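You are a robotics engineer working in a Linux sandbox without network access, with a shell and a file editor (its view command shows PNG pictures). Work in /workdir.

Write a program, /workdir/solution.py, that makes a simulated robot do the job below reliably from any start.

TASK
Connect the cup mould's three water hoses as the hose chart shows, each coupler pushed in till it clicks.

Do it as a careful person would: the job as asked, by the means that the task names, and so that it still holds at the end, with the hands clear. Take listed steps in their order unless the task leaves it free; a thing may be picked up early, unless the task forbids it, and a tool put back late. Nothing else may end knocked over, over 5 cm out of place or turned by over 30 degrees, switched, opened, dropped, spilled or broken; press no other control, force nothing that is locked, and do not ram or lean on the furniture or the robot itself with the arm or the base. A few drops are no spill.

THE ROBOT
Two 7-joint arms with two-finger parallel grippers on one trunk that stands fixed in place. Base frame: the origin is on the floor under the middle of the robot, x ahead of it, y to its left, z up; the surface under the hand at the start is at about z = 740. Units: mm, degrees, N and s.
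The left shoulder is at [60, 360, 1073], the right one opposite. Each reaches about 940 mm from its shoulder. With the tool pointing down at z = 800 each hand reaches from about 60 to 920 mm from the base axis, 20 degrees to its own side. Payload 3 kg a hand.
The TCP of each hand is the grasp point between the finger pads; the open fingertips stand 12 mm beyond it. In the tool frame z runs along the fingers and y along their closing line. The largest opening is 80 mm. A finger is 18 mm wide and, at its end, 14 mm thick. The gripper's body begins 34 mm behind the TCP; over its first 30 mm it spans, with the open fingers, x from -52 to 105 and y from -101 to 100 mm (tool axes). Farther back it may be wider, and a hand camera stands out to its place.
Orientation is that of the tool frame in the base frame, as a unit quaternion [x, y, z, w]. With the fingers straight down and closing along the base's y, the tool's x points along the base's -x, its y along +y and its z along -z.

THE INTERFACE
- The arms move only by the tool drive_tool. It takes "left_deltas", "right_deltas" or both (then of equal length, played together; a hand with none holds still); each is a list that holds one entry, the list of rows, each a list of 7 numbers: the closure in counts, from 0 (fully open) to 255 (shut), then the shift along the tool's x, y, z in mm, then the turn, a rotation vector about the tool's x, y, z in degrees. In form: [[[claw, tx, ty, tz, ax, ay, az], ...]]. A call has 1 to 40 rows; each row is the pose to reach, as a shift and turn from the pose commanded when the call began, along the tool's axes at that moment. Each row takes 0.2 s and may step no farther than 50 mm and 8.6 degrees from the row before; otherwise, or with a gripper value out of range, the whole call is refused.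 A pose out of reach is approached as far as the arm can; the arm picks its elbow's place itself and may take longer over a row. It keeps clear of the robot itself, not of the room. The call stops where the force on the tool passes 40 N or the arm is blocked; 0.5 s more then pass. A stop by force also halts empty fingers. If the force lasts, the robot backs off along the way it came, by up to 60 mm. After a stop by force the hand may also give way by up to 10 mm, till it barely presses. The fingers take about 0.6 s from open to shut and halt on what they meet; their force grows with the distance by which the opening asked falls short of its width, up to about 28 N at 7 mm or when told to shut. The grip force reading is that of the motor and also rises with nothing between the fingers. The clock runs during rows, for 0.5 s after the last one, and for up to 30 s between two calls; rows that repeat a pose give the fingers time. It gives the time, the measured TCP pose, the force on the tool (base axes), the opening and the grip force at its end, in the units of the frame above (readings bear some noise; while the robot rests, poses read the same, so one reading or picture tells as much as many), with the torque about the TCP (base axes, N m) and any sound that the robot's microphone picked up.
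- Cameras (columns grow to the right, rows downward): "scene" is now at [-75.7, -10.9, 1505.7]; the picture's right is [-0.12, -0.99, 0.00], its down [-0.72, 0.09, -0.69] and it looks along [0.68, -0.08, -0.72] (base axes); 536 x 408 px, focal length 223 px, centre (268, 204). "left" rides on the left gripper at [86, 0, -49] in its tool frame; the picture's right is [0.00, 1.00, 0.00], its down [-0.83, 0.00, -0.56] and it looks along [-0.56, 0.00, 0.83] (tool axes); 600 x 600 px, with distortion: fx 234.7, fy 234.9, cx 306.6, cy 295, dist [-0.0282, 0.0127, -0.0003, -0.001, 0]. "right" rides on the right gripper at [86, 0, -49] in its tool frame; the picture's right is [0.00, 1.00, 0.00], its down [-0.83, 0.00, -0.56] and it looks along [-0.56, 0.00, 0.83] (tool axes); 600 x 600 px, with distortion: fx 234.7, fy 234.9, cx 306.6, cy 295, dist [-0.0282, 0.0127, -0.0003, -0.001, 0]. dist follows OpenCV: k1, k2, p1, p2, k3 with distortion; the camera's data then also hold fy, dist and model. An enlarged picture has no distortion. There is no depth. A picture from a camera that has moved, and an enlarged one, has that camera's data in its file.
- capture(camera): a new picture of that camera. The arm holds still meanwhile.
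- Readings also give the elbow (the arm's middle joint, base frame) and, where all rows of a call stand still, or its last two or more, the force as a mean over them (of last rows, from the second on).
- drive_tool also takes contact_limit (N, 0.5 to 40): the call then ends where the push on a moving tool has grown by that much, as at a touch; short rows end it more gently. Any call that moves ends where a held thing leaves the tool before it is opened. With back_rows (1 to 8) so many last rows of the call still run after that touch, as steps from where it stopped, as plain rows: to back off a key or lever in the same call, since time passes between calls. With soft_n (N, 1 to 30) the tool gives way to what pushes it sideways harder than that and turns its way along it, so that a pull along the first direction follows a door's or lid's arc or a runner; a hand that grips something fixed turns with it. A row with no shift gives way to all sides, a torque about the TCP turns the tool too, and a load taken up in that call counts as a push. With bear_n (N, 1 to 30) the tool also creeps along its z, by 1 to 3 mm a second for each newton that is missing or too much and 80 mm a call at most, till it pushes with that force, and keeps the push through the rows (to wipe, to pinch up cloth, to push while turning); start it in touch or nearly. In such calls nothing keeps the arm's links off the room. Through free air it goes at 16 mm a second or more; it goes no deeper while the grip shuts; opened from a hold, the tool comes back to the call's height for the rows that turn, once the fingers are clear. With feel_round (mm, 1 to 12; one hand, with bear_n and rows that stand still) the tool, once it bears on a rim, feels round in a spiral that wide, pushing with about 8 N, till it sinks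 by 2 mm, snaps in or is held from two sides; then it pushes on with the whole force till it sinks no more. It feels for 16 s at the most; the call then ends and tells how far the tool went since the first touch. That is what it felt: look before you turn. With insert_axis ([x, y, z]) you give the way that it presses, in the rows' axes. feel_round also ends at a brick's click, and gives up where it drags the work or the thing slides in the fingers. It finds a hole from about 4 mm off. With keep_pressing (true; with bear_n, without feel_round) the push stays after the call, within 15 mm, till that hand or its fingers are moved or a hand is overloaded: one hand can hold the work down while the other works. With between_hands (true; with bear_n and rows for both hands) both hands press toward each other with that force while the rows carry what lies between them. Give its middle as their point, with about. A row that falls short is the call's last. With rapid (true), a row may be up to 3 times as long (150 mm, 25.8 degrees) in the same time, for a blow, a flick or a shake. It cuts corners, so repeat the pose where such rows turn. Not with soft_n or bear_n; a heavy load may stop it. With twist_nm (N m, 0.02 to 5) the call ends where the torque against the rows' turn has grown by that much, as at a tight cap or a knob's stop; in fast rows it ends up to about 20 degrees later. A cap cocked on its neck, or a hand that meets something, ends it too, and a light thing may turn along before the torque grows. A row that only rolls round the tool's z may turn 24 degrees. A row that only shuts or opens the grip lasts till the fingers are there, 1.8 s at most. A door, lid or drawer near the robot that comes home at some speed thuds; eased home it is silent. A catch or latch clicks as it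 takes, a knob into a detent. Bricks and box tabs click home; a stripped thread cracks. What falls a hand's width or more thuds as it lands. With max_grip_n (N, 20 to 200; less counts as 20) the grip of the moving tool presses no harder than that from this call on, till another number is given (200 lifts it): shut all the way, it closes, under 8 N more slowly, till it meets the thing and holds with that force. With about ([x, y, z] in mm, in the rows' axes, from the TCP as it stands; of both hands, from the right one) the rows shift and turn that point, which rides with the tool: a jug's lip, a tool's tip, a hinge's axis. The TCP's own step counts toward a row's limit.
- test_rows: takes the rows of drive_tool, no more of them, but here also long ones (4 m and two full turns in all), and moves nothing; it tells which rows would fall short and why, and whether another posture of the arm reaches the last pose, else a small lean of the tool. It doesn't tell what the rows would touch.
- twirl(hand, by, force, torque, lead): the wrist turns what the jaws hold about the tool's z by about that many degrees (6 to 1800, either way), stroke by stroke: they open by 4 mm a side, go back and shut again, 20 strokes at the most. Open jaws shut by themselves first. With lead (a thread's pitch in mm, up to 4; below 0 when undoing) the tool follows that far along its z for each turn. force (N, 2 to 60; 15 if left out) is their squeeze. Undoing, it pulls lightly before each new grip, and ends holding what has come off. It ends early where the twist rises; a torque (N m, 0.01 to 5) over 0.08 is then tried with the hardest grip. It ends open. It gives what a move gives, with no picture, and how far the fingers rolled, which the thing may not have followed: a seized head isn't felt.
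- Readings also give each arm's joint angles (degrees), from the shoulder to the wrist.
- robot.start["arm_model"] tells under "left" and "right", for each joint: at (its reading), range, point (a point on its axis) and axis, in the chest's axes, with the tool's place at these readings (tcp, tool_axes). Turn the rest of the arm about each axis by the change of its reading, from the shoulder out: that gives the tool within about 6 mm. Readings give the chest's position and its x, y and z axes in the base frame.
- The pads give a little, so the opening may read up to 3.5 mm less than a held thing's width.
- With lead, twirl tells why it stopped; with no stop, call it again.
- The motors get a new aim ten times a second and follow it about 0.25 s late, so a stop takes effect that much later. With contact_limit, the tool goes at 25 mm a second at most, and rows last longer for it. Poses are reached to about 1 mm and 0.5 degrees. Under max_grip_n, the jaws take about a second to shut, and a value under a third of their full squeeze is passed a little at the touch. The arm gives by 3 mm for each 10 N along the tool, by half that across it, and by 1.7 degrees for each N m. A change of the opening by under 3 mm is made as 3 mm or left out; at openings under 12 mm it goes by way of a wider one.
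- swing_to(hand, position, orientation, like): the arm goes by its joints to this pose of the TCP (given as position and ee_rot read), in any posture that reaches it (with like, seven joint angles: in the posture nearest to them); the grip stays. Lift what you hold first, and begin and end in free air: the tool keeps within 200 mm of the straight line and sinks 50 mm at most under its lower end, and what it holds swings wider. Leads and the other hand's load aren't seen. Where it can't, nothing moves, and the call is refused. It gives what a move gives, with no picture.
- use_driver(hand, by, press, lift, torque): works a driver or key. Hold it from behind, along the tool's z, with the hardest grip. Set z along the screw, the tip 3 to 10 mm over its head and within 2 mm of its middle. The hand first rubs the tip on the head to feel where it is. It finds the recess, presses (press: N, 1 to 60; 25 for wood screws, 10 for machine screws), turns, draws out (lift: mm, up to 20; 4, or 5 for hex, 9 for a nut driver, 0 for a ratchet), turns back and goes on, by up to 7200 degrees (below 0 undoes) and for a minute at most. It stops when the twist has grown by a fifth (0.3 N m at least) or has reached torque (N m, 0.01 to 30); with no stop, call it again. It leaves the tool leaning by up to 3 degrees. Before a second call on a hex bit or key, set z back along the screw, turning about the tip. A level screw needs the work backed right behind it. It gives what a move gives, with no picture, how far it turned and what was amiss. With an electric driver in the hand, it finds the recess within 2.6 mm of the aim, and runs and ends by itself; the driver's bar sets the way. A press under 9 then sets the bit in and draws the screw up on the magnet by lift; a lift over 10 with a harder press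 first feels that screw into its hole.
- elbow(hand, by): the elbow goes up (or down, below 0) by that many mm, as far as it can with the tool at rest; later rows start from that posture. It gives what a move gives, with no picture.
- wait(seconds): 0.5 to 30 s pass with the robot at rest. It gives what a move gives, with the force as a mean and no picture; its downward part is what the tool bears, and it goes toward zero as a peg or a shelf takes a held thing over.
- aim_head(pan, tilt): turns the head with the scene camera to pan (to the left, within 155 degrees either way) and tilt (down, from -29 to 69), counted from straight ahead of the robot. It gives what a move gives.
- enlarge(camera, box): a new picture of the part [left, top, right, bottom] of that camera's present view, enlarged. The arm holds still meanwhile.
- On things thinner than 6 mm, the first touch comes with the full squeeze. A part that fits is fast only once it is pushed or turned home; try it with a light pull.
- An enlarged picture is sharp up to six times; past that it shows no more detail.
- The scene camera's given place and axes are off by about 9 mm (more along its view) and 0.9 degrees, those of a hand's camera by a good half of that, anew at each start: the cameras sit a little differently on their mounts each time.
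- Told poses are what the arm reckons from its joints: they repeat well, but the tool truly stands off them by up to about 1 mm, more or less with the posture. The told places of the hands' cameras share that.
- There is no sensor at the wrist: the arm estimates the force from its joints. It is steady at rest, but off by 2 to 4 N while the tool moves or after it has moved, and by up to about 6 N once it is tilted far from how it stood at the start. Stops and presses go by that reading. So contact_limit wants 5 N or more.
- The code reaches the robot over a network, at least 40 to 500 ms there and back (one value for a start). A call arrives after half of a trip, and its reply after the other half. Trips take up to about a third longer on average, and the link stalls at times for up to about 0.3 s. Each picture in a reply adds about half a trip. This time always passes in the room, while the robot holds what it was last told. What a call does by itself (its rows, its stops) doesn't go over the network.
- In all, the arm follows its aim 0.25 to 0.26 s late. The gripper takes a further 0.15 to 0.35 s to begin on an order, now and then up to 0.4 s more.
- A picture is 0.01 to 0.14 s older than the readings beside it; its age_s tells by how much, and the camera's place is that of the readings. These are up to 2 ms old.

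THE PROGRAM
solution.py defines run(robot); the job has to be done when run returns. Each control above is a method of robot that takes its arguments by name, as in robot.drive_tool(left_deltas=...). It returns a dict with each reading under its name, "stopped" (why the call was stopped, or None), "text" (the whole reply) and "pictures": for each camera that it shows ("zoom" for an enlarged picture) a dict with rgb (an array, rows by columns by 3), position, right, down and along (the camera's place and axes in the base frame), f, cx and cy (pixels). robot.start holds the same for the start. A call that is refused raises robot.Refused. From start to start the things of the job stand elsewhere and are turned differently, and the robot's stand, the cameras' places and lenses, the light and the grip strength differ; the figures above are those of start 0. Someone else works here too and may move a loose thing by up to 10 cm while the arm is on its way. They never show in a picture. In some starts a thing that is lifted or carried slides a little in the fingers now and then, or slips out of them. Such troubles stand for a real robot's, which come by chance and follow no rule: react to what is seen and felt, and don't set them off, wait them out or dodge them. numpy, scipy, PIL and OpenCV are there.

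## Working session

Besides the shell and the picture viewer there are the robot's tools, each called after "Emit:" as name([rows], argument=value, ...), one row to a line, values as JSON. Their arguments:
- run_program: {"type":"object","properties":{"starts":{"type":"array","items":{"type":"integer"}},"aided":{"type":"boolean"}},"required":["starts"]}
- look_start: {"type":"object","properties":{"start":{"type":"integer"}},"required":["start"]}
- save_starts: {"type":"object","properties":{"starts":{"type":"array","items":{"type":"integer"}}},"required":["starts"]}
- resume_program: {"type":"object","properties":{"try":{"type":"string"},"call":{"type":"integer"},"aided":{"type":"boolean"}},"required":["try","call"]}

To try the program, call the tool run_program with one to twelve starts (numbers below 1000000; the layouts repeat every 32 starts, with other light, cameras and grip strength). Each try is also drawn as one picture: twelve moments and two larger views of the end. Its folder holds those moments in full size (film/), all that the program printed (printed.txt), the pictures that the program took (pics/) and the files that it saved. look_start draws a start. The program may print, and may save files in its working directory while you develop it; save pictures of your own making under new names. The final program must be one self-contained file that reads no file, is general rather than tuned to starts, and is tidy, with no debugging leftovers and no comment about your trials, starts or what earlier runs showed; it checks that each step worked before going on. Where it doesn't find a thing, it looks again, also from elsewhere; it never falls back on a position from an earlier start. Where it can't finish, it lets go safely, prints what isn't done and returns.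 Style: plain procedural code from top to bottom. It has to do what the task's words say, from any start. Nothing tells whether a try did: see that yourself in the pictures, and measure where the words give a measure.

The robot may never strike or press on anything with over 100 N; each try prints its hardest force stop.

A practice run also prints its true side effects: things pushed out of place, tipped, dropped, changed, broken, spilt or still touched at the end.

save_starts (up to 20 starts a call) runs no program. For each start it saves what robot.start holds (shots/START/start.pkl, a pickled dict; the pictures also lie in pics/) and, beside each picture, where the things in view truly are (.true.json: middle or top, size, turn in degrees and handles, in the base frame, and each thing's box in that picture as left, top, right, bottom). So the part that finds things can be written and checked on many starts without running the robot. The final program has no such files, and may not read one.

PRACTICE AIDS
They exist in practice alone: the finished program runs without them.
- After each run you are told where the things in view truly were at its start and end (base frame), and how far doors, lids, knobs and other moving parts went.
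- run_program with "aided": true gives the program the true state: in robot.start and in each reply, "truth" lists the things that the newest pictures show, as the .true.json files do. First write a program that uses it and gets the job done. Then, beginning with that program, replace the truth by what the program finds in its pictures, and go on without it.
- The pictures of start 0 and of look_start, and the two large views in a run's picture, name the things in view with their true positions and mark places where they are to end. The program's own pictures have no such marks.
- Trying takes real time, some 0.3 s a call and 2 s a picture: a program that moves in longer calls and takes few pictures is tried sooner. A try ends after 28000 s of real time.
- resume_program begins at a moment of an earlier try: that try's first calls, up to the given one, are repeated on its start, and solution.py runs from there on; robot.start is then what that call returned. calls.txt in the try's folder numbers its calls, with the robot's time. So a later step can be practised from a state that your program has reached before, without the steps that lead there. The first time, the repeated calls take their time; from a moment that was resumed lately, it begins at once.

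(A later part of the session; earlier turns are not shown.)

```bash
cd /workdir; sed -n 420,800p solution.py
```

```text
        doubt = np.sum(((seats - expected) / [4 * play, 10, 100, 200]) ** 2, 1)
        return front + apart * (rear + np.minimum(front, rear)) + 0.7 * (under + ring) - doubt

    seats = expected + lattice(np.r_[-play:play + 1:3], np.r_[-1.5:1.6:0.5], np.r_[-8:8:0.4], np.r_[-18:36.1:1.5])
    seat = seats[np.hstack([scores(part) for part in np.array_split(seats, 30)]).argmax()]
    for size in (1, 0.5, 0.25):
        seats = seat + lattice(*[np.r_[-3:4]] * 4) * [0.8, 0.12, 0.2, 0.5] * size
        values = scores(seats)
        seat = seats[values.argmax()]
    return seat, values.max()


def held_pose(hand, seat):
    """The pose of a coupler that sits so in a hand at that pose."""
    grip = np.r_[place(hand, seat[:3]), hand[3], hand[4] + seat[3]]
    return np.r_[place(grip, [-GRIP_AT, 0, 0]), grip[3:]]


# ---------------------------------------------------------------- moving and looking

def hand_pose(job, hand):
    reading = job["reading"]
    axes = Rotation.from_quat(reading[hand + "_ee_rot"]).as_matrix() * [-1, 1, -1]
    yaw, pitch, _ = Rotation.from_matrix(axes).as_euler("ZYX", degrees=True)
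    return for_wrist(hand, np.r_[reading[hand + "_position"], yaw, -pitch])


def bearing(hand, pose):
    """The direction in which a pose lies from this hand's shoulder."""
    x, y, _ = pose[:3] - SHOULDERS[hand]
    return np.degrees(np.arctan2(y, x))


def wrist_turn(hand, pose):
    """How far the wrist is turned from the middle of its range at a pose."""
    return wrapped(pose[3] - bearing(hand, pose) + 45 * HANDS[hand])


def for_wrist(hand, pose):
    """The same pose, its yaw counted within the turn that this hand's wrist can make."""
    return np.r_[pose[:3], wrapped(pose[3], bearing(hand, pose) - 35 * HANDS[hand]), pose[4]]


def in_reach(hand, pose):
    return 330 < np.linalg.norm(place(pose, [0, 0, 207]) - SHOULDERS[hand]) < 760


def rows_to(job, hand, poses, opening):
    """One row of drive_tool for each pose."""
    tool = Rotation.from_quat(job["reading"][hand + "_ee_rot"]).as_matrix()
    rows = []
    for pose in poses:
        shift = (pose[:3] - job["reading"][hand + "_position"]) @ tool
        turn = Rotation.from_matrix(tool.T @ (frame(*pose[3:5]) * [-1, 1, -1])).as_rotvec(degrees=True)
        rows.append([round(255 * (1 - opening / 80)), *np.r_[shift, turn].tolist()])
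    return {hand + "_deltas": [rows]}


def heard(job, sound):
    return any(line.startswith("heard") and sound in line for line in job["reading"]["text"].splitlines())


def move(robot, job, hand, poses, opening, step=40.0, **options):
    """Take a hand through poses, by step mm a row at most. False if it was stopped."""
    way = [hand_pose(job, hand)]
    for pose in poses:
        start, leg = way[-1], for_wrist(hand, pose) - way[-1]
        count = int(max(np.linalg.norm(leg[:3]) / step, np.linalg.norm(leg[3:]) / 7)) + 1
        way += [start + leg * (k + 1) / count for k in range(count)]
    for first in range(1, len(way), 30):
        try:
            job["reading"] = robot.drive_tool(**rows_to(job, hand, way[first:first + 30], opening), **options)
        except robot.Refused:
            return False
        job["popped"] |= heard(job, "pop")
        if job["reading"]["stopped"] or "out of reach" in job["reading"]["text"]:
            return False
    return True


def swing(robot, job, hand, pose):
    """Take an empty hand up and over to a high pose, and its arm into an easy posture."""
    now, side = hand_pose(job, hand), HANDS[hand]
    move(robot, job, hand, [shifted(now, up=max(TABLE_Z + 190 - now[2], 0))], 80)
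    turn = -side * bearing(hand, pose)
    posture = [turn, 20, 0, 110, 0, 60, turn + side * for_wrist(hand, pose)[3]]
    orientation = Rotation.from_matrix(frame(*pose[3:5]) * [-1, 1, -1]).as_quat()
    try:
        job["reading"] = robot.swing_to(hand=hand, position=pose[:3].tolist(),
                                        orientation=orientation.tolist(), like=np.round(posture).tolist())
    except robot.Refused:
        move(robot, job, hand, [pose], 80)


def set_fingers(robot, job, hand, *openings):
    """Take the fingers through these openings in place; gives the one that they reach."""
    rows = [[round(255 * (1 - opening / 80)), 0, 0, 0, 0, 0, 0] for opening in (*openings, openings[-1])]
    job["reading"] = robot.drive_tool(**{hand + "_deltas": [rows]}, max_grip_n=40)
    job["popped"] |= heard(job, "pop")
    return job["reading"][hand + "_opening"]


def look(robot, job, hand, point=None, size=600):
    """A view from a hand's camera: all of it, or size pixels round a point, enlarged."""
    pose, corner = hand_pose(job, hand), np.zeros(2)
    if point is not None:
        eye = job["eyes"][hand]
        pixel = project(eye, place(eye["hand"], (point - pose[:3]) @ frame(*pose[3:])))
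        corner = np.clip(pixel - size / 2, 0, 600 - size)
    box = [int(edge) for edge in np.r_[corner, corner + size]]
    picture = robot.enlarge(camera=hand, box=box)["pictures"]["zoom"]
    return dict(view_of(picture, job["mounts"][hand]), hand=pose, opening=job["reading"][hand + "_opening"])


def park(robot, job, hand):
    """Take an empty hand up and out to its own side."""
    rest = np.array([620, 480 * HANDS[hand], TABLE_Z + 230, 0, -10])
    if np.linalg.norm(hand_pose(job, hand) - rest) > 20:
        swing(robot, job, hand, rest)


def locate_row(robot, job):
    """Rough poses of the ports from the head's camera, else from a hand's; None if unseen."""
    pan, tilt = job["reading"]["head pan, tilt"]
    for turn, nod in ((0, 0), (0, -10), (18, -5), (-18, -5), (0, 10), (36, -5), (-36, -5)):
        if turn or nod:
            job["reading"] = robot.aim_head(pan=pan + turn, tilt=min(tilt + nod, 69))
        picture = robot.enlarge(camera="scene", box=[168, 110, 368, 262])["pictures"]["zoom"]
        rough = find_row(view_of(picture, np.zeros(6)))
        if rough:
            return rough
    for hand, side in HANDS.items():
        for y in (300, 100, -100):
            move(robot, job, hand, [np.array([520, side * y, TABLE_Z + 260, 0, 10])], 80)
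            rough = rough or find_row(look(robot, job, hand))
        park(robot, job, hand)
        if rough:
            return rough
    return None


def measure_ports(robot, job, hand, rough):
    """Look at the ports from several sides, to learn their poses and the camera's mount."""
    side, views = HANDS[hand], []
    middle = np.mean(list(rough.values()), 0)
    stations = ((220, 40, 200, 0, 5), (160, 130, 120, -30, 20), (120, 10, 85, 0, 35),
                (170, -60, 120, 25, 20), (230, 20, 90, 0, 30))
    for extra in (0, 30):
        for back, left, up, yaw, pitch in stations:
            move(robot, job, hand, [shifted(middle, -back - extra, side * left, up + extra, side * yaw, pitch)], 80)
            views.append(look(robot, job, hand))
        solved = calibrate(views, rough)
        if solved:
            job["mounts"][hand], job["ports"][hand] = solved
            job["eyes"][hand] = dict(camera(views[0]["picture"], solved[0]), hand=views[0]["hand"])
            return True
    return False


def look_at_chart(robot, job):
    """The hose chart as read with a hand's camera, from other sides too if need be; or None."""
    hand, middle = job["hand"], job["middle"]
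    for (back, size), left in itertools.product(((200, 260), (120, 300), (200, 400)), (0, 70, -70)):
        move(robot, job, hand, [shifted(middle, -back, left, 200, 0, 30)], 80)
        chart = read_chart(look(robot, job, hand, place(middle, [CHART_AT, left, 90]), size), middle)
        if chart:
            return chart
    return None


# ---------------------------------------------------------------- planning

FINGER_POINTS = lattice([-6, 6], range(-26, 27, 13), [5])
HAND_POINTS = np.vstack([lattice([-10, 10], [-30, 0, 30], [-12]),
                         lattice([-10, 10], [-45, 45], [15]),
                         lattice([-30, 0, 30], range(-104, 105, 16), [36]),
                         lattice([42, 54], range(-48, 49, 16), [42]),
                         lattice(range(-108, -30, 19), range(-40, 41, 16), [33, 90])])


def obstacles(job):
    """Boxes, from the middle of the ports: the blocks on their plates, the chart behind
    them and each coupler that is plugged in."""
    lefts = {name: relative(job["middle"], pose)[1] for name, pose in job["row"].items()}
    left, right = max(lefts.values()), min(lefts.values())
    boxes = [[(0, right - 38, -PORT_HEIGHT), (140, left + 38, BLOCK_HEIGHT - PORT_HEIGHT)],
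             [(-6, right - 62, -PORT_HEIGHT), (146, left + 60, 18 - PORT_HEIGHT)],
             [(170, right, -PORT_HEIGHT), (300, left, 230)]]
    boxes += [[(-48, lefts[name] - 10, -10), (0, lefts[name] + 10, 10)] for name in job["plugged"]]
    return np.array(boxes)


def hand_fits(job, pose):
    """Whether a hand can come straight down to a pose without meeting anything fixed. Unless
    there is no other way, its fingers also keep off the hoses that hang from the ports."""
    if np.any(cdist(place(pose, FINGER_POINTS)[:, :2], job["hanging"][:, :2]) < 10) and not stuck(job):
        return False
    points = relative(job["middle"], place(pose, HAND_POINTS))[:, None]
    low, high = obstacles(job).transpose(1, 0, 2)
    return not np.any(np.all(points[..., :2] > low[:, :2] - 6, 2) & np.all(points < high + 6, 2))


def discs(ends):
    """What these ends and their hoses cover of the table, as rows of x, y, z and radius."""
    rows = [[*place(end["pose"], [at, 0, 0]), radius] for end in ends
            for at, radius in ((-20, 9), (-11, 9), (-2, 9), (6, 10), (20, 5))]
    rows += [[*pose[:3], HOSE_RADIUS] for end in ends for pose in end["hose"]]
    return np.array(rows).reshape(-1, 4)


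def finger_room(lying, grip, opening, ahead):
    """The least distance from what lies on the table to the strips where the fingers come
    down, each drawn out to that far ahead."""
    forward, left, _ = relative(np.r_[grip[:4], 0], lying).T
    along = np.maximum(-10 - forward, forward - ahead)
    across = np.abs(np.abs(left) - opening / 2 - 7) - 7
    distance = np.hypot(np.maximum(along, 0), np.maximum(across, 0)) + np.minimum(np.maximum(along, across), 0)
    return np.min(distance - lying[:, 3], initial=np.inf)


def grip_of(coupler):
    """The hand's pose that takes a coupler by its sleeve, ready for plugging."""
    x, y, z = place(coupler, [GRIP_AT - 1.5, 0, 0])
    return np.array([x, y, max(z + 4, TABLE_Z + 15.5), coupler[3], LEAN])


def span(job, colour):
    return np.linalg.norm(np.subtract(*[job["row"][name] for name in job["chart"][colour]]))


def loop_area(job, colour):
    """Corners of the part of the table over which a hose hangs once it is plugged in."""
    corners = [[0, -15, 0], [0, 15, 0], [span(job, colour) / 4 - 195, 0, 0]]
    return np.vstack([place(job["row"][name], corners) for name in job["chart"][colour]])


def clearance(pose, areas):
    """How far a coupler lies outside the convex hulls of all these areas."""
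    hulls = [cv2.convexHull(np.float32(area[:, :2])) for area in areas]
    return min([-cv2.pointPolygonTest(hull, (x, y), True) for hull in hulls
                for x, y, _ in place(pose, [[HOSE_AT, 0, 0], [TIP_AT, 0, 0]]).tolist()], default=np.inf)


def swept_area(job, colour):
    """Points that span the part of the table which a hose crosses on its way to its ports."""
    lying = [np.vstack([end["pose"][:3], end["hose"][:, :3]]) for end in loose_ends(job, colour)]
    return np.vstack([loop_area(job, colour), *lying])


def open_ports(job, colour):
    return [name for name in job["chart"][colour] if name not in job["plugged"]]


def filled_ports(job, colour):
    return [name for name in job["chart"][colour] if name in job["plugged"]]


def loose_ends(job, colour):
    return [end for end in job["ends"] if end["colour"] == colour]


def hoses_on(job, colour):
    """The colours of the hoses that lie on this one."""
    return set().union(*[end["under"] for end in loose_ends(job, colour)])


def hanging_loops(job):
    """The areas under the hoses that are plugged in at both ends."""
    return [loop_area(job, colour) for colour in COLOURS if not open_ports(job, colour)]


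def hands_for(job, pose, name=None):
    """The hands that can take a coupler from that pose, and to a port if one is named; the
    nearer one first. The wrist has to turn it the way that leaves its hose untwisted."""
    grip = grip_of(pose)
    goal = shifted(job["row"][name], -24, 0, 5, 0, LEAN) if name else grip
    return [hand for hand in sorted(HANDS, key=lambda hand: -HANDS[hand] * (2 * goal[1] + pose[1]))
            if all(in_reach(hand, each) and np.allclose(for_wrist(hand, each), each)
                   for each in (grip, shifted(grip, 30, 0, 135), goal)) and hand_fits(job, grip)]


def can_lift(job, end):
    """Whether an end can be picked up as it lies: not from under a loop, with room for the
    fingers and nothing across its nipple. Less is asked if it was drawn about in vain."""
    pose, lying, slack = end["pose"], discs(job["ends"]), max(job["drags"].count(end["port"]) - 1, 0)
    beside, ahead = (finger_room(lying, grip_of(pose), SLEEVE_OPENING, reach) + 2 * slack for reach in (10, 30))
    return (end["seen"] and misses_near(job, pose) < 2 and beside > 0 and ahead > -6
            and clearance(pose, hanging_loops(job)) > -15 * slack)


def misses_near(job, pose):
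    return sum(np.linalg.norm(miss[:2] - pose[:2]) < 15 for miss in job["misses"])


def stuck(job):
    """Whether so many steps have failed, or led nowhere, that another way is to be tried."""
    return len(job["misses"]) > 3 or len(job["drags"]) > 10


def ends_within(job, colour, area, margin):
    """The ends of other hoses than this one that lie in or near an area, the outermost first."""
    ends = [end for end in job["ends"]
            if end["colour"] != colour and end["seen"] and clearance(end["pose"], [area]) < margin]
    return sorted(ends, key=lambda end: -clearance(end["pose"], [area]))


def next_colour(job):
    """The hose to go on with: one that is least blocked, lies on top and is already begun.
    The one that spans the others comes last."""
    def rank(colour):
        blockers = ends_within(job, colour, loop_area(job, colour), 15)
        covered = any(not filled_ports(job, other) for other in hoses_on(job, colour) & job["inner"])
        return (colour not in job["inner"], sum(end["colour"] in job["inner"] for end in blockers),
                covered, len(open_ports(job, colour)))

    return min((colour for colour in COLOURS if open_ports(job, colour)), key=rank)


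def first_ends(job, colour):
    """Those of a hose's loose ends that may go first, the best first. An end's port has to
    lead it away from its mate, or the hose would cross itself."""
    own = loose_ends(job, colour)
    leads = [side * (job["row"][end["port"]][1] - mate["pose"][1]) - 1000 * (not end["seen"])
             for side, end, mate in zip((1, -1), own, own[::-1])]
    either = min(leads, default=0) > 40 or stuck(job)
    return [own[index] for index in np.argsort(leads)[::-1][:1 + either]]


def free_places(job, end, aim, areas):
    """Poses to lay an end down at, the best first: near, clear of the areas and the other
    hoses and within its own hose's length. Unless the aim is only to clear it away, they are
    fit for taking it to its port. An end that has sprung back is drawn and turned farther."""
    pose, colour = end["pose"], end["colour"]
    repeats = np.clip(job["drags"].count(end["port"]) - len(job["misses"]), 0, 3)
    slant, turn = {"turn": (0, 160), "clear": (50, 30), "plug": (50 - 25 * repeats, 110)}[aim]
    yaw = pose[3] + np.clip(np.sign(pose[3]) * min(abs(pose[3]), slant) - pose[3], -turn, turn)
    spots = place(job["middle"], lattice(range(-250, -90, 15), range(-395, 396, 15), [SLEEVE_RADIUS - PORT_HEIGHT]))
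    unstrained = place(pose, [-100, 0, 0]) + frame(yaw) @ [100, 0, 0]
    costs = np.abs(np.linalg.norm(spots - unstrained, axis=1) - 50 - 35 * repeats)
    costs += np.maximum(-relative(job["middle"], spots)[:, 0] - (120 if aim == "turn" else 200), 0) * 1.5
    if aim == "plug":
        costs += 0.6 * np.linalg.norm(spots - place(job["row"][end["port"]], [-110, 0, 0]), axis=1)
    others = discs([dict(other, hose=[]) if other["colour"] == colour else other
                    for other in job["ends"] if other["port"] != end["port"]])
    costs += 8 * (42 - np.min(cdist(spots, others[:, :3]) - others[:, 3], 1, initial=42))
    for name in filled_ports(job, colour):
        stretch = np.linalg.norm(spots - place(job["row"][name], [-40, 0, 0]), axis=1)
        costs[stretch > span(job, colour) / 2 + 175] = np.inf
    for index in np.argsort(costs)[:np.isfinite(costs).sum()]:
        goal = np.r_[spots[index], yaw, 0]
        if clearance(goal, areas) > 40 and (aim != "plug" or hands_for(job, shifted(goal, 20), end["port"])):
            yield goal


def clearing(job, end, area):
    """The step that draws an end out of an area, but not to where another hose is to hang."""
    loops = [loop_area(job, other) for other in job["inner"] - {end["colour"]}]
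    return end, "clear", free_places(job, end, "clear", [area, *loops, *hanging_loops(job)])


def hooked(end, other):
    """Whether an end's hose, followed from its coupler, runs over another end's and then under it."""
    if end["colour"] not in other["under"] or other["colour"] not in end["under"]:
        return False
    crossing = other["under"][end["colour"]]
    over = np.linalg.norm(end["hose"][:, :2] - other["hose"][crossing, :2], axis=1).argmin()
    return 1 < over < end["under"][other["colour"]] - 5 and max(over, crossing) < 25


def untangling(job):
    """Steps that turn round a hose which points away from the ports, or lift an end back over
    the one that it is hooked round."""
    steps = []
    for end, other in itertools.permutations([end for end in job["ends"] if end["seen"]], 2):
        if end["colour"] == other["colour"] and abs(end["pose"][3] + other["pose"][3]) / 2 > 90:
            steps.append((end, "turn", free_places(job, end, "turn", hanging_loops(job))))
        elif hooked(end, other):
            side, turn = -np.sign(relative(other["pose"], end["pose"])[1]), (end["pose"][3] - other["pose"][3]) / 2
            steps.append((end, "clear", [shifted(other["pose"], -back, 65 * side, 0, turn) for back in (0, 20, 40)]))
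    return steps
```

```bash
cd /workdir; sed -n 800,1189p solution.py
```

```text
def preparations(job, colour):
    """The steps due before a hose is plugged in: the hoses are untangled, and ends in its way
    are cleared off. One that lies under it stays, as it would carry it along; for one that
    lies on it, the mate makes room first."""
    area, swept, above = loop_area(job, colour), swept_area(job, colour), hoses_on(job, colour)
    steps = untangling(job)
    in_the_way = [end for end in ends_within(job, colour, swept, 15) if end["colour"] in above]
    in_the_way += ends_within(job, colour, area, 15)
    in_the_way = {end["port"]: end for end in in_the_way if filled_ports(job, colour) or colour not in end["under"]}
    wider = np.vstack([swept + [0, 90, 0], swept - [0, 90, 0]])
    for mate, end in itertools.combinations(ends_within(job, colour, wider, 5), 2):
        if mate["colour"] == end["colour"] and end["colour"] in above and end["port"] in in_the_way:
            steps.append(clearing(job, mate, wider))
    steps += [clearing(job, end, each) for end in in_the_way.values() for each in (swept, area)]
    return [step for step in steps if job["drags"].count(step[0]["port"]) < 4 and not stuck(job)]


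def next_steps(job):
    """What could be done next, the best first. A step is an end, whether to "turn" it toward the
    ports, "clear" it out of the way or "plug" it in, and the poses that it may be drawn to."""
    colour = next_colour(job)

    def effort(step):
        end, aim, _ = step
        drags = job["drags"].count(end["port"])
        if aim == "plug":
            return -1 if can_lift(job, end) else drags + 0.5
        return drags + (0 if end["colour"] in hoses_on(job, colour) else 2)

    swept = swept_area(job, colour)
    steps = [(end, "plug", free_places(job, end, "plug", hanging_loops(job))) for end in first_ends(job, colour)]
    steps += [clearing(job, end, swept) for end in ends_within(job, colour, swept, 150 if stuck(job) else 30)[::-1]]
    return preparations(job, colour) + sorted(steps, key=effort)


def hose_grips(job, end, aim):
    """Poses on an end's hose with room for the fingers, the best first, each with the length
    of the hose beyond it. A hose is turned by its middle, else drawn from near the coupler."""
    hose, lying, loops = end["hose"], discs(job["ends"]), hanging_loops(job)
    best = len(hose) // 2 if aim == "turn" else 3
    grips = []
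    for index in range(3, min(len(hose) - 2, max(best + 8, 34))):
        grip = np.r_[hose[index, :3], hose[index - 1:index + 3, 3].mean(), 0]
        room = finger_room(lying, grip, HOSE_OPENING, 10)
        if room > -5 and not misses_near(job, grip):
            cost = abs(index - best) + 8 * max(3 - room, 0) + max(-20 - clearance(grip, loops), 0)
            grips.append((cost, grip, 6 * (len(hose) - index)))
    return [each[1:] for each in sorted(grips, key=lambda each: each[0])]


def plan_drag(job, end, aim, goals):
    """A hand, its pose for gripping an end's hose and the pose to take it to, or None."""
    goals = list(goals)
    goals = goals[:20] + goals[20:260:6]
    anchors = [place(job["row"][name], [-60, 0, 0]) for name in filled_ports(job, end["colour"])]

    def possible(hand, pose):
        return (in_reach(hand, pose) and abs(wrist_turn(hand, pose)) < 155 and hand_fits(job, pose)
                and relative(job["middle"], pose)[0] > -TABLE_DEPTH)

    def pull(pose):
        return max([np.linalg.norm(anchor - pose[:3]) for anchor in anchors], default=0)

    for spot, length in hose_grips(job, end, aim):
        grips = [(hand, shifted(spot, up=HOSE_GRIP_HEIGHT, yaw=flip))
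                 for hand in sorted(HANDS, key=lambda hand: -HANDS[hand] * spot[1])
                 for flip in sorted((0, 180), key=lambda flip: abs(wrapped(spot[3] + flip)))]
        grips = [(hand, for_wrist(hand, grip)) for hand, grip in grips if possible(hand, grip)]
        for goal, (hand, grip) in itertools.product(goals, grips):
            x, y, _ = place(goal, relative(end["pose"], grip))
            moved = np.array([x, y, grip[2], grip[3] + goal[3] - end["pose"][3], 0])
            if (pull(moved) <= max(pull(grip), 0.85 * length - 20) and np.allclose(for_wrist(hand, moved), moved)
                    and all(possible(hand, pose) for pose in np.linspace(moved, grip, 8))):
                return hand, grip, moved
    return None


# ---------------------------------------------------------------- handling the hoses

def hidden_bodies(job):
    return [place(job["middle"], lattice(*zip(low - 3, high + 3))) for low, high in obstacles(job)]


def take_over(robot, job, hand):
    """Give the table to one hand."""
    for other in HANDS:
        if other != hand:
            park(robot, job, other)
    job["hand"] = hand


def ends_of(job, view, colour, poses):
    """The loose ends of a hose whose couplers are seen at these poses, each with its port and
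    with where along it each other hose first lies on it. For a hidden coupler stands the place
    to which the hose can be followed from its mate."""
    names = open_ports(job, colour)
    ends = [{"pose": pose, "hose": trace_hose(view, colour, pose), "seen": True} for pose in poses[:len(names)]]
    if len(ends) == len(names) - 1:
        mates = poses + [shifted(job["row"][name], -SHOULDER_AT) for name in filled_ports(job, colour)]
        hose = trace_hose(view, colour, mates[0])[::-1] + [0, 0, 0, 180, 0]
        ends.append({"pose": shifted(hose[0], -HOSE_AT), "hose": hose, "seen": False})
    # The left end of the hose's bow goes to the left port, so that the hose gets no twist.
    ends.sort(key=lambda end: end["hose"][0, 3] - end["hose"][-5:, 3].mean() - end["pose"][1] / 2)
    for end, name in zip(ends, names):
        course = end["hose"][:, 3].mean()
        end["pose"][3] += wrapped(course, 90 if name == job["chart"][colour][0] else -90) - course
        shown = np.array([sample(view, other, end["hose"][:, :3]) for other in COLOURS])
        covered = shown - shown[COLOURS.index(colour)] > 0.2
        under = {other: where.argmax() for other, where in zip(COLOURS, covered) if where.any()}
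        end.update(colour=colour, port=name, under=under, eye=view["at"])
    return ends


def hanging_hoses(job, view):
    """Poses along the hoses that hang from the ports."""
    traces = [np.zeros((0, 5))]
    for colour in COLOURS:
        for name in filled_ports(job, colour):
            hose = trace_hose(view, colour, shifted(job["row"][name], -SHOULDER_AT), HANGING_HEIGHT)
            traces.append(hose[:15 if open_ports(job, colour) else 50])
    return np.vstack(traces)


def survey(robot, job):
    """Note the loose ends and the hanging hoses as seen from above; from other sides too,
    till all couplers show."""
    hand, most = job["hand"], -1
    for back, left, up in ((190, 30, 250), (220, 220, 200), (250, -110, 200), (80, 120, 250)):
        swing(robot, job, hand, shifted(job["middle"], -back, left * HANDS[hand], up, 0, -15))
        view = look(robot, job, hand)
        found = [(colour, pose) for colour, pose in find_couplers(view, hidden_bodies(job))
                 if np.all(np.abs(relative(job["middle"], pose)[:2] + [80, 0]) < [300, 480])]
        ends = [end for colour in COLOURS
                for end in ends_of(job, view, colour, [pose for seen, pose in found if seen == colour])]
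        if most < 0:
            job["hanging"] = hanging_hoses(job, view)
        if sum(end["seen"] for end in ends) > most:
            job["ends"], most = ends, sum(end["seen"] for end in ends)
        if most + len(job["plugged"]) == len(PORTS):
            return


def grab(robot, job, hand, grip, opening, width):
    """Come down on a thing of that width and shut the fingers gently. False if it isn't held."""
    if move(robot, job, hand, [shifted(grip, up=55), shifted(grip, up=24)], opening, 25):
        move(robot, job, hand, [shifted(grip, up=3), shifted(grip, up=1.5), grip], opening, 4, contact_limit=8)
        down = hand_pose(job, hand)[2] < grip[2] + 4
        if down and -4 < set_fingers(robot, job, hand, width + 5, width - 1, 0) - width < 1.5:
            return True
    let_go(robot, job, hand, opening)
    return False


def let_go(robot, job, hand, opening):
    """Open the fingers a little and draw them out upward."""
    set_fingers(robot, job, hand, opening + 4)
    pose = hand_pose(job, hand)
    move(robot, job, hand, [shifted(pose, up=25), shifted(pose, up=80)], opening + 4, 20)


def drag(robot, job, end, hand, grip, goal):
    """Take a hose near its end and draw it to a goal. False if it didn't get there."""
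    take_over(robot, job, hand)
    spot, views = shifted(grip, up=-HOSE_GRIP_HEIGHT), []
    for left in (-35, 35):
        move(robot, job, hand, [shifted(grip, 40, left, 135)], 80)
        views.append(look(robot, job, hand, spot[:3], 320))
    spot = centre_on_hose(views, end["colour"], spot, end["eye"])
    if spot is None:
        return False
    grip = shifted(spot, up=max(grip[2] - spot[2], 2))
    move(robot, job, hand, [shifted(grip, up=110)], HOSE_OPENING)
    if not grab(robot, job, hand, grip, HOSE_OPENING, 2 * HOSE_RADIUS):
        return False
    lift = 8 if clearance(end["pose"], hanging_loops(job)) < 0 else 50 if end["seen"] else 70
    arrived = move(robot, job, hand, [shifted(grip, up=0.7 * lift), shifted(goal, up=lift)], 0, 12,
                   contact_limit=16 if stuck(job) else 9)
    pose = hand_pose(job, hand)
    move(robot, job, hand, [shifted(pose, up=goal[2] + 2 - pose[2])], 0, 4, contact_limit=8)
    let_go(robot, job, hand, SLEEVE_OPENING)
    return arrived


def pick_up(robot, job, hand, end):
    """Look closely at a coupler and take it by its sleeve. False if it isn't held."""
    colour, pose = end["colour"], end["pose"]
    if not move(robot, job, hand, [shifted(pose, 30, 0, 135, 0, LEAN)], 80):
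        return False
    top = look(robot, job, hand, pose[:3], 280)
    near = [found for seen, found in find_couplers(top, hidden_bodies(job))
            if seen == colour and np.linalg.norm(found[:3] - pose[:3]) < 25]
    if not near or not hand_fits(job, grip_of(near[0])):
        return False
    move(robot, job, hand, [shifted(grip_of(near[0]), up=up) for up in (110, 60)], SLEEVE_OPENING)
    pose, misfit = fit_coupler([top, look(robot, job, hand, near[0][:3], 200)], colour, near[0])
    if misfit > -0.6 or abs(pose[4]) > 20 or not hand_fits(job, grip_of(pose)):
        return False
    return grab(robot, job, hand, grip_of(pose), SLEEVE_OPENING, 2 * SLEEVE_RADIUS)


def holding(job, hand):
    return abs(job["reading"][hand + "_opening"] - 2 * SLEEVE_RADIUS) < 4


def seat_now(robot, job, hand, expected, play):
    """How the coupler sits in the fingers; None if it is gone or too far askew to be plugged."""
    if not holding(job, hand):
        return None
    seat, clearness = fit_held(look(robot, job, hand, hand_pose(job, hand)[:3], 200), expected, play)
    return seat if clearness > 1.0 and -33 < seat[3] < -5 else None


def aim_at(port, seat, gap, left=0.0, up=0.0):
    """The hand's pose that holds the coupler level, its tip that far before a port."""
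    pose = np.r_[0, 0, 0, port[3], np.clip(-seat[3], 10, 30)]
    pose[:3] = place(port, [-gap, left, up]) - place(held_pose(pose, seat), [TIP_AT, 0, 0])
    return pose


def carry(robot, job, hand, colour, port, seat):
    """Bring the held coupler before its port. A hose that trails goes round those that hang."""
    start, goal = hand_pose(job, hand), shifted(aim_at(port, seat, 30), -25, 0, 40)
    forward, left, _ = relative(goal, start)
    between = [name for name in job["plugged"] - set(job["chart"][colour])
               if min(left, 0) - 30 < relative(goal, job["row"][name])[1] < max(left, 0) + 30]
    way = [shifted(goal, min(forward, -30), left, 0, start[3] - goal[3])]
    if between and not filled_ports(job, colour):
        lane = min(forward, -125)
        way = [shifted(goal, lane, left, 0, start[3] - goal[3]), shifted(goal, lane, 0.15 * left)]
    return move(robot, job, hand, way + [goal], 0, 15)


def push_home(robot, job, hand, rock=0.0):
    """Push the held coupler into its port, rocking it that far. False if it didn't click."""
    start = hand_pose(job, hand)
    way = [shifted(start, 0.7 * k, rock * np.sin(1.2 * k), 0.05 * k + rock * np.cos(1.2 * k)) for k in range(1, 31)]
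    move(robot, job, hand, way, 0, contact_limit=22 + 2.7 * rock)
    return heard(job, "snap") or heard(job, "click")


def plug_in(robot, job, hand, colour, port):
    """Take the coupler just gripped to its port and push it home. False if it didn't click."""
    move(robot, job, hand, [shifted(hand_pose(job, hand), up=60)], 0, 12)
    seat = seat_now(robot, job, hand, SEAT, 6)
    if seat is None or not carry(robot, job, hand, colour, port, seat):
        return False
    for left, up in ((0, 1.3), (0, -0.8), (0, 3.2), (-1.8, 1), (1.8, 1)):
        move(robot, job, hand, [aim_at(port, seat, 30)], 0, 6)
        seat = seat_now(robot, job, hand, seat, 6)
        if seat is None:
            return False
        for gap, step in ((6, 5), (-14, 1.2)):
            move(robot, job, hand, [aim_at(port, seat, ahead, left, up) for ahead in (gap + 14, gap)], 0, step,
                 contact_limit=9)
        depth = relative(port, held_pose(hand_pose(job, hand), seat))[0] + TIP_AT
        if depth > 3 and holding(job, hand) and any(push_home(robot, job, hand, rock) for rock in (0, 1.2, 2.2)):
            return True
    return False


def put_down(robot, job, hand, end):
    """Lay the held coupler down where it can be gripped afresh and taken to its port."""
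    pose = hand_pose(job, hand)
    goals = (grip_of(goal) for goal in free_places(job, dict(end, pose=pose), "plug", hanging_loops(job)))
    grip = next((goal for goal in goals if in_reach(hand, goal) and hand_fits(job, goal)), grip_of(end["pose"]))
    clear = shifted(pose, -25) if relative(job["middle"], pose)[0] > -50 else pose
    high = [np.r_[each[:2], TABLE_Z + 95, each[3], LEAN] for each in (clear, grip)]
    if move(robot, job, hand, [clear, *high, shifted(grip, up=30)], 0, 12):
        move(robot, job, hand, [shifted(grip, up=2)], 0, 4, contact_limit=8)


def connect(robot, job, hand, end):
    """Pick an end up and plug it in or, if this hand can't reach its port, lay it ready for
    the other. False if that failed."""
    name = end["port"]
    reaches = hand in hands_for(job, end["pose"], name)
    take_over(robot, job, hand)
    if not pick_up(robot, job, hand, end):
        return False
    if reaches and plug_in(robot, job, hand, end["colour"], job["ports"][hand][name]):
        job["plugged"].add(name)
        job["drags"].clear()
    elif holding(job, hand):
        job["put down"].append(name)
        put_down(robot, job, hand, end)
    let_go(robot, job, hand, SLEEVE_OPENING)
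    return name in job["plugged"] or not reaches


def look_at_plug(robot, job, hand, colour, port):
    """How far the coupler in a port is seen to stand out from home; None if none is in it."""
    now, gap = hand_pose(job, hand), None
    move(robot, job, hand, [shifted(now, up=max(port[2] + 110 - now[2], 0))], 80)
    for ahead, left in ((25, 0), (5, 15)):
        if gap is None:
            move(robot, job, hand, [shifted(port, ahead, left, 110, 0, LEAN)], 80)
            gap = gap_at(look(robot, job, hand, place(port, [-20, 0, 0]), 220), colour, port)
    return gap


def check_plugged(robot, job):
    """Look at each coupler that was plugged in. One that its hose has drawn back is pushed
    home again, and one that is gone or won't go home is struck off."""
    job["popped"] = False
    for name in sorted(job["plugged"], key=lambda name: -HANDS[job["hand"]] * job["row"][name][1]):
        hand = "left" if job["row"][name][1] > 0 else "right"
        colour = next(colour for colour in COLOURS if name in job["chart"][colour])
        port = job["ports"][hand][name]
        take_over(robot, job, hand)
        gap = look_at_plug(robot, job, hand, colour, port)
        if gap is not None and gap > 1:
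            grip = grip_of(shifted(port, -SHOULDER_AT - gap))
            move(robot, job, hand, [shifted(grip, up=100)], SLEEVE_OPENING)
            if grab(robot, job, hand, grip, SLEEVE_OPENING, 2 * SLEEVE_RADIUS):
                push_home(robot, job, hand)
                let_go(robot, job, hand, SLEEVE_OPENING)
            gap = look_at_plug(robot, job, hand, colour, port)
        if gap is None or gap > 4.5:
            job["plugged"].remove(name)


def take_step(robot, job):
    """Plug the next end in, or first make room for it. False if the step failed; its place
    is then noted, so that something else is tried."""
    survey(robot, job)
    for end, aim, goals in next_steps(job):
        hands = hands_for(job, end["pose"], end["port"]) or hands_for(job, end["pose"])
        if aim == "plug" and hands and can_lift(job, end):
            job["misses"].append(end["pose"])
            return connect(robot, job, hands[job["put down"].count(end["port"]) // 2 % len(hands)], end)
        plan = plan_drag(job, end, aim, goals)
        if plan:
            job["misses"].append(plan[1])
            job["drags"].append(end["port"])
            return drag(robot, job, end, *plan)
    job["drags"] += [end["port"] for end in job["ends"]]
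    job["misses"].clear()
    return False


# ---------------------------------------------------------------- the job

def prepare(robot, job):
    """Find the ports, measure them with each hand and read the chart. Gives what went amiss,
    or None."""
    rough = locate_row(robot, job)
    for hand in HANDS:
        take_over(robot, job, hand)
        if not (rough and measure_ports(robot, job, hand, rough)):
            return "the ports weren't found, so no hose is connected"
    job["row"] = {name: np.mean([job["ports"][hand][name] for hand in HANDS], 0) for name in PORTS}
    job["middle"] = np.mean([job["row"][PORTS[0]], job["row"][PORTS[-1]]], 0)
    job["chart"] = look_at_chart(robot, job)
    if not job["chart"]:
        return "the chart couldn't be read, so no hose is connected"
    job["inner"] = set(sorted(COLOURS, key=lambda colour: span(job, colour))[:2])
    return None


def connect_all(robot, job):
    """Go on step by step till every coupler has clicked and is seen to be home. Gives what is
    left undone, or None."""
    failures = 0
    for _ in range(MOST_STEPS):
        if take_step(robot, job):
            failures = 0
            job["misses"].clear()
        else:
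            failures += 1
        if job["popped"] or len(job["plugged"]) == len(PORTS):
            check_plugged(robot, job)
        if len(job["plugged"]) == len(PORTS):
            return None
        if failures > MOST_FAILURES:
            break
    return ", ".join(f"the {colour} hose isn't in port {name}"
                     for colour in COLOURS for name in open_ports(job, colour))


def run(robot):
    job = {"reading": robot.start, "mounts": dict.fromkeys(HANDS, np.zeros(6)), "ports": {}, "eyes": {},
           "plugged": set(), "popped": False, "drags": [], "misses": [], "put down": []}
    for hand in HANDS:
        park(robot, job, hand)
    amiss = prepare(robot, job) or connect_all(robot, job)
    for hand in HANDS:
        park(robot, job, hand)
    print(f"Not done: {amiss}." if amiss else "All three hoses are connected.")
```

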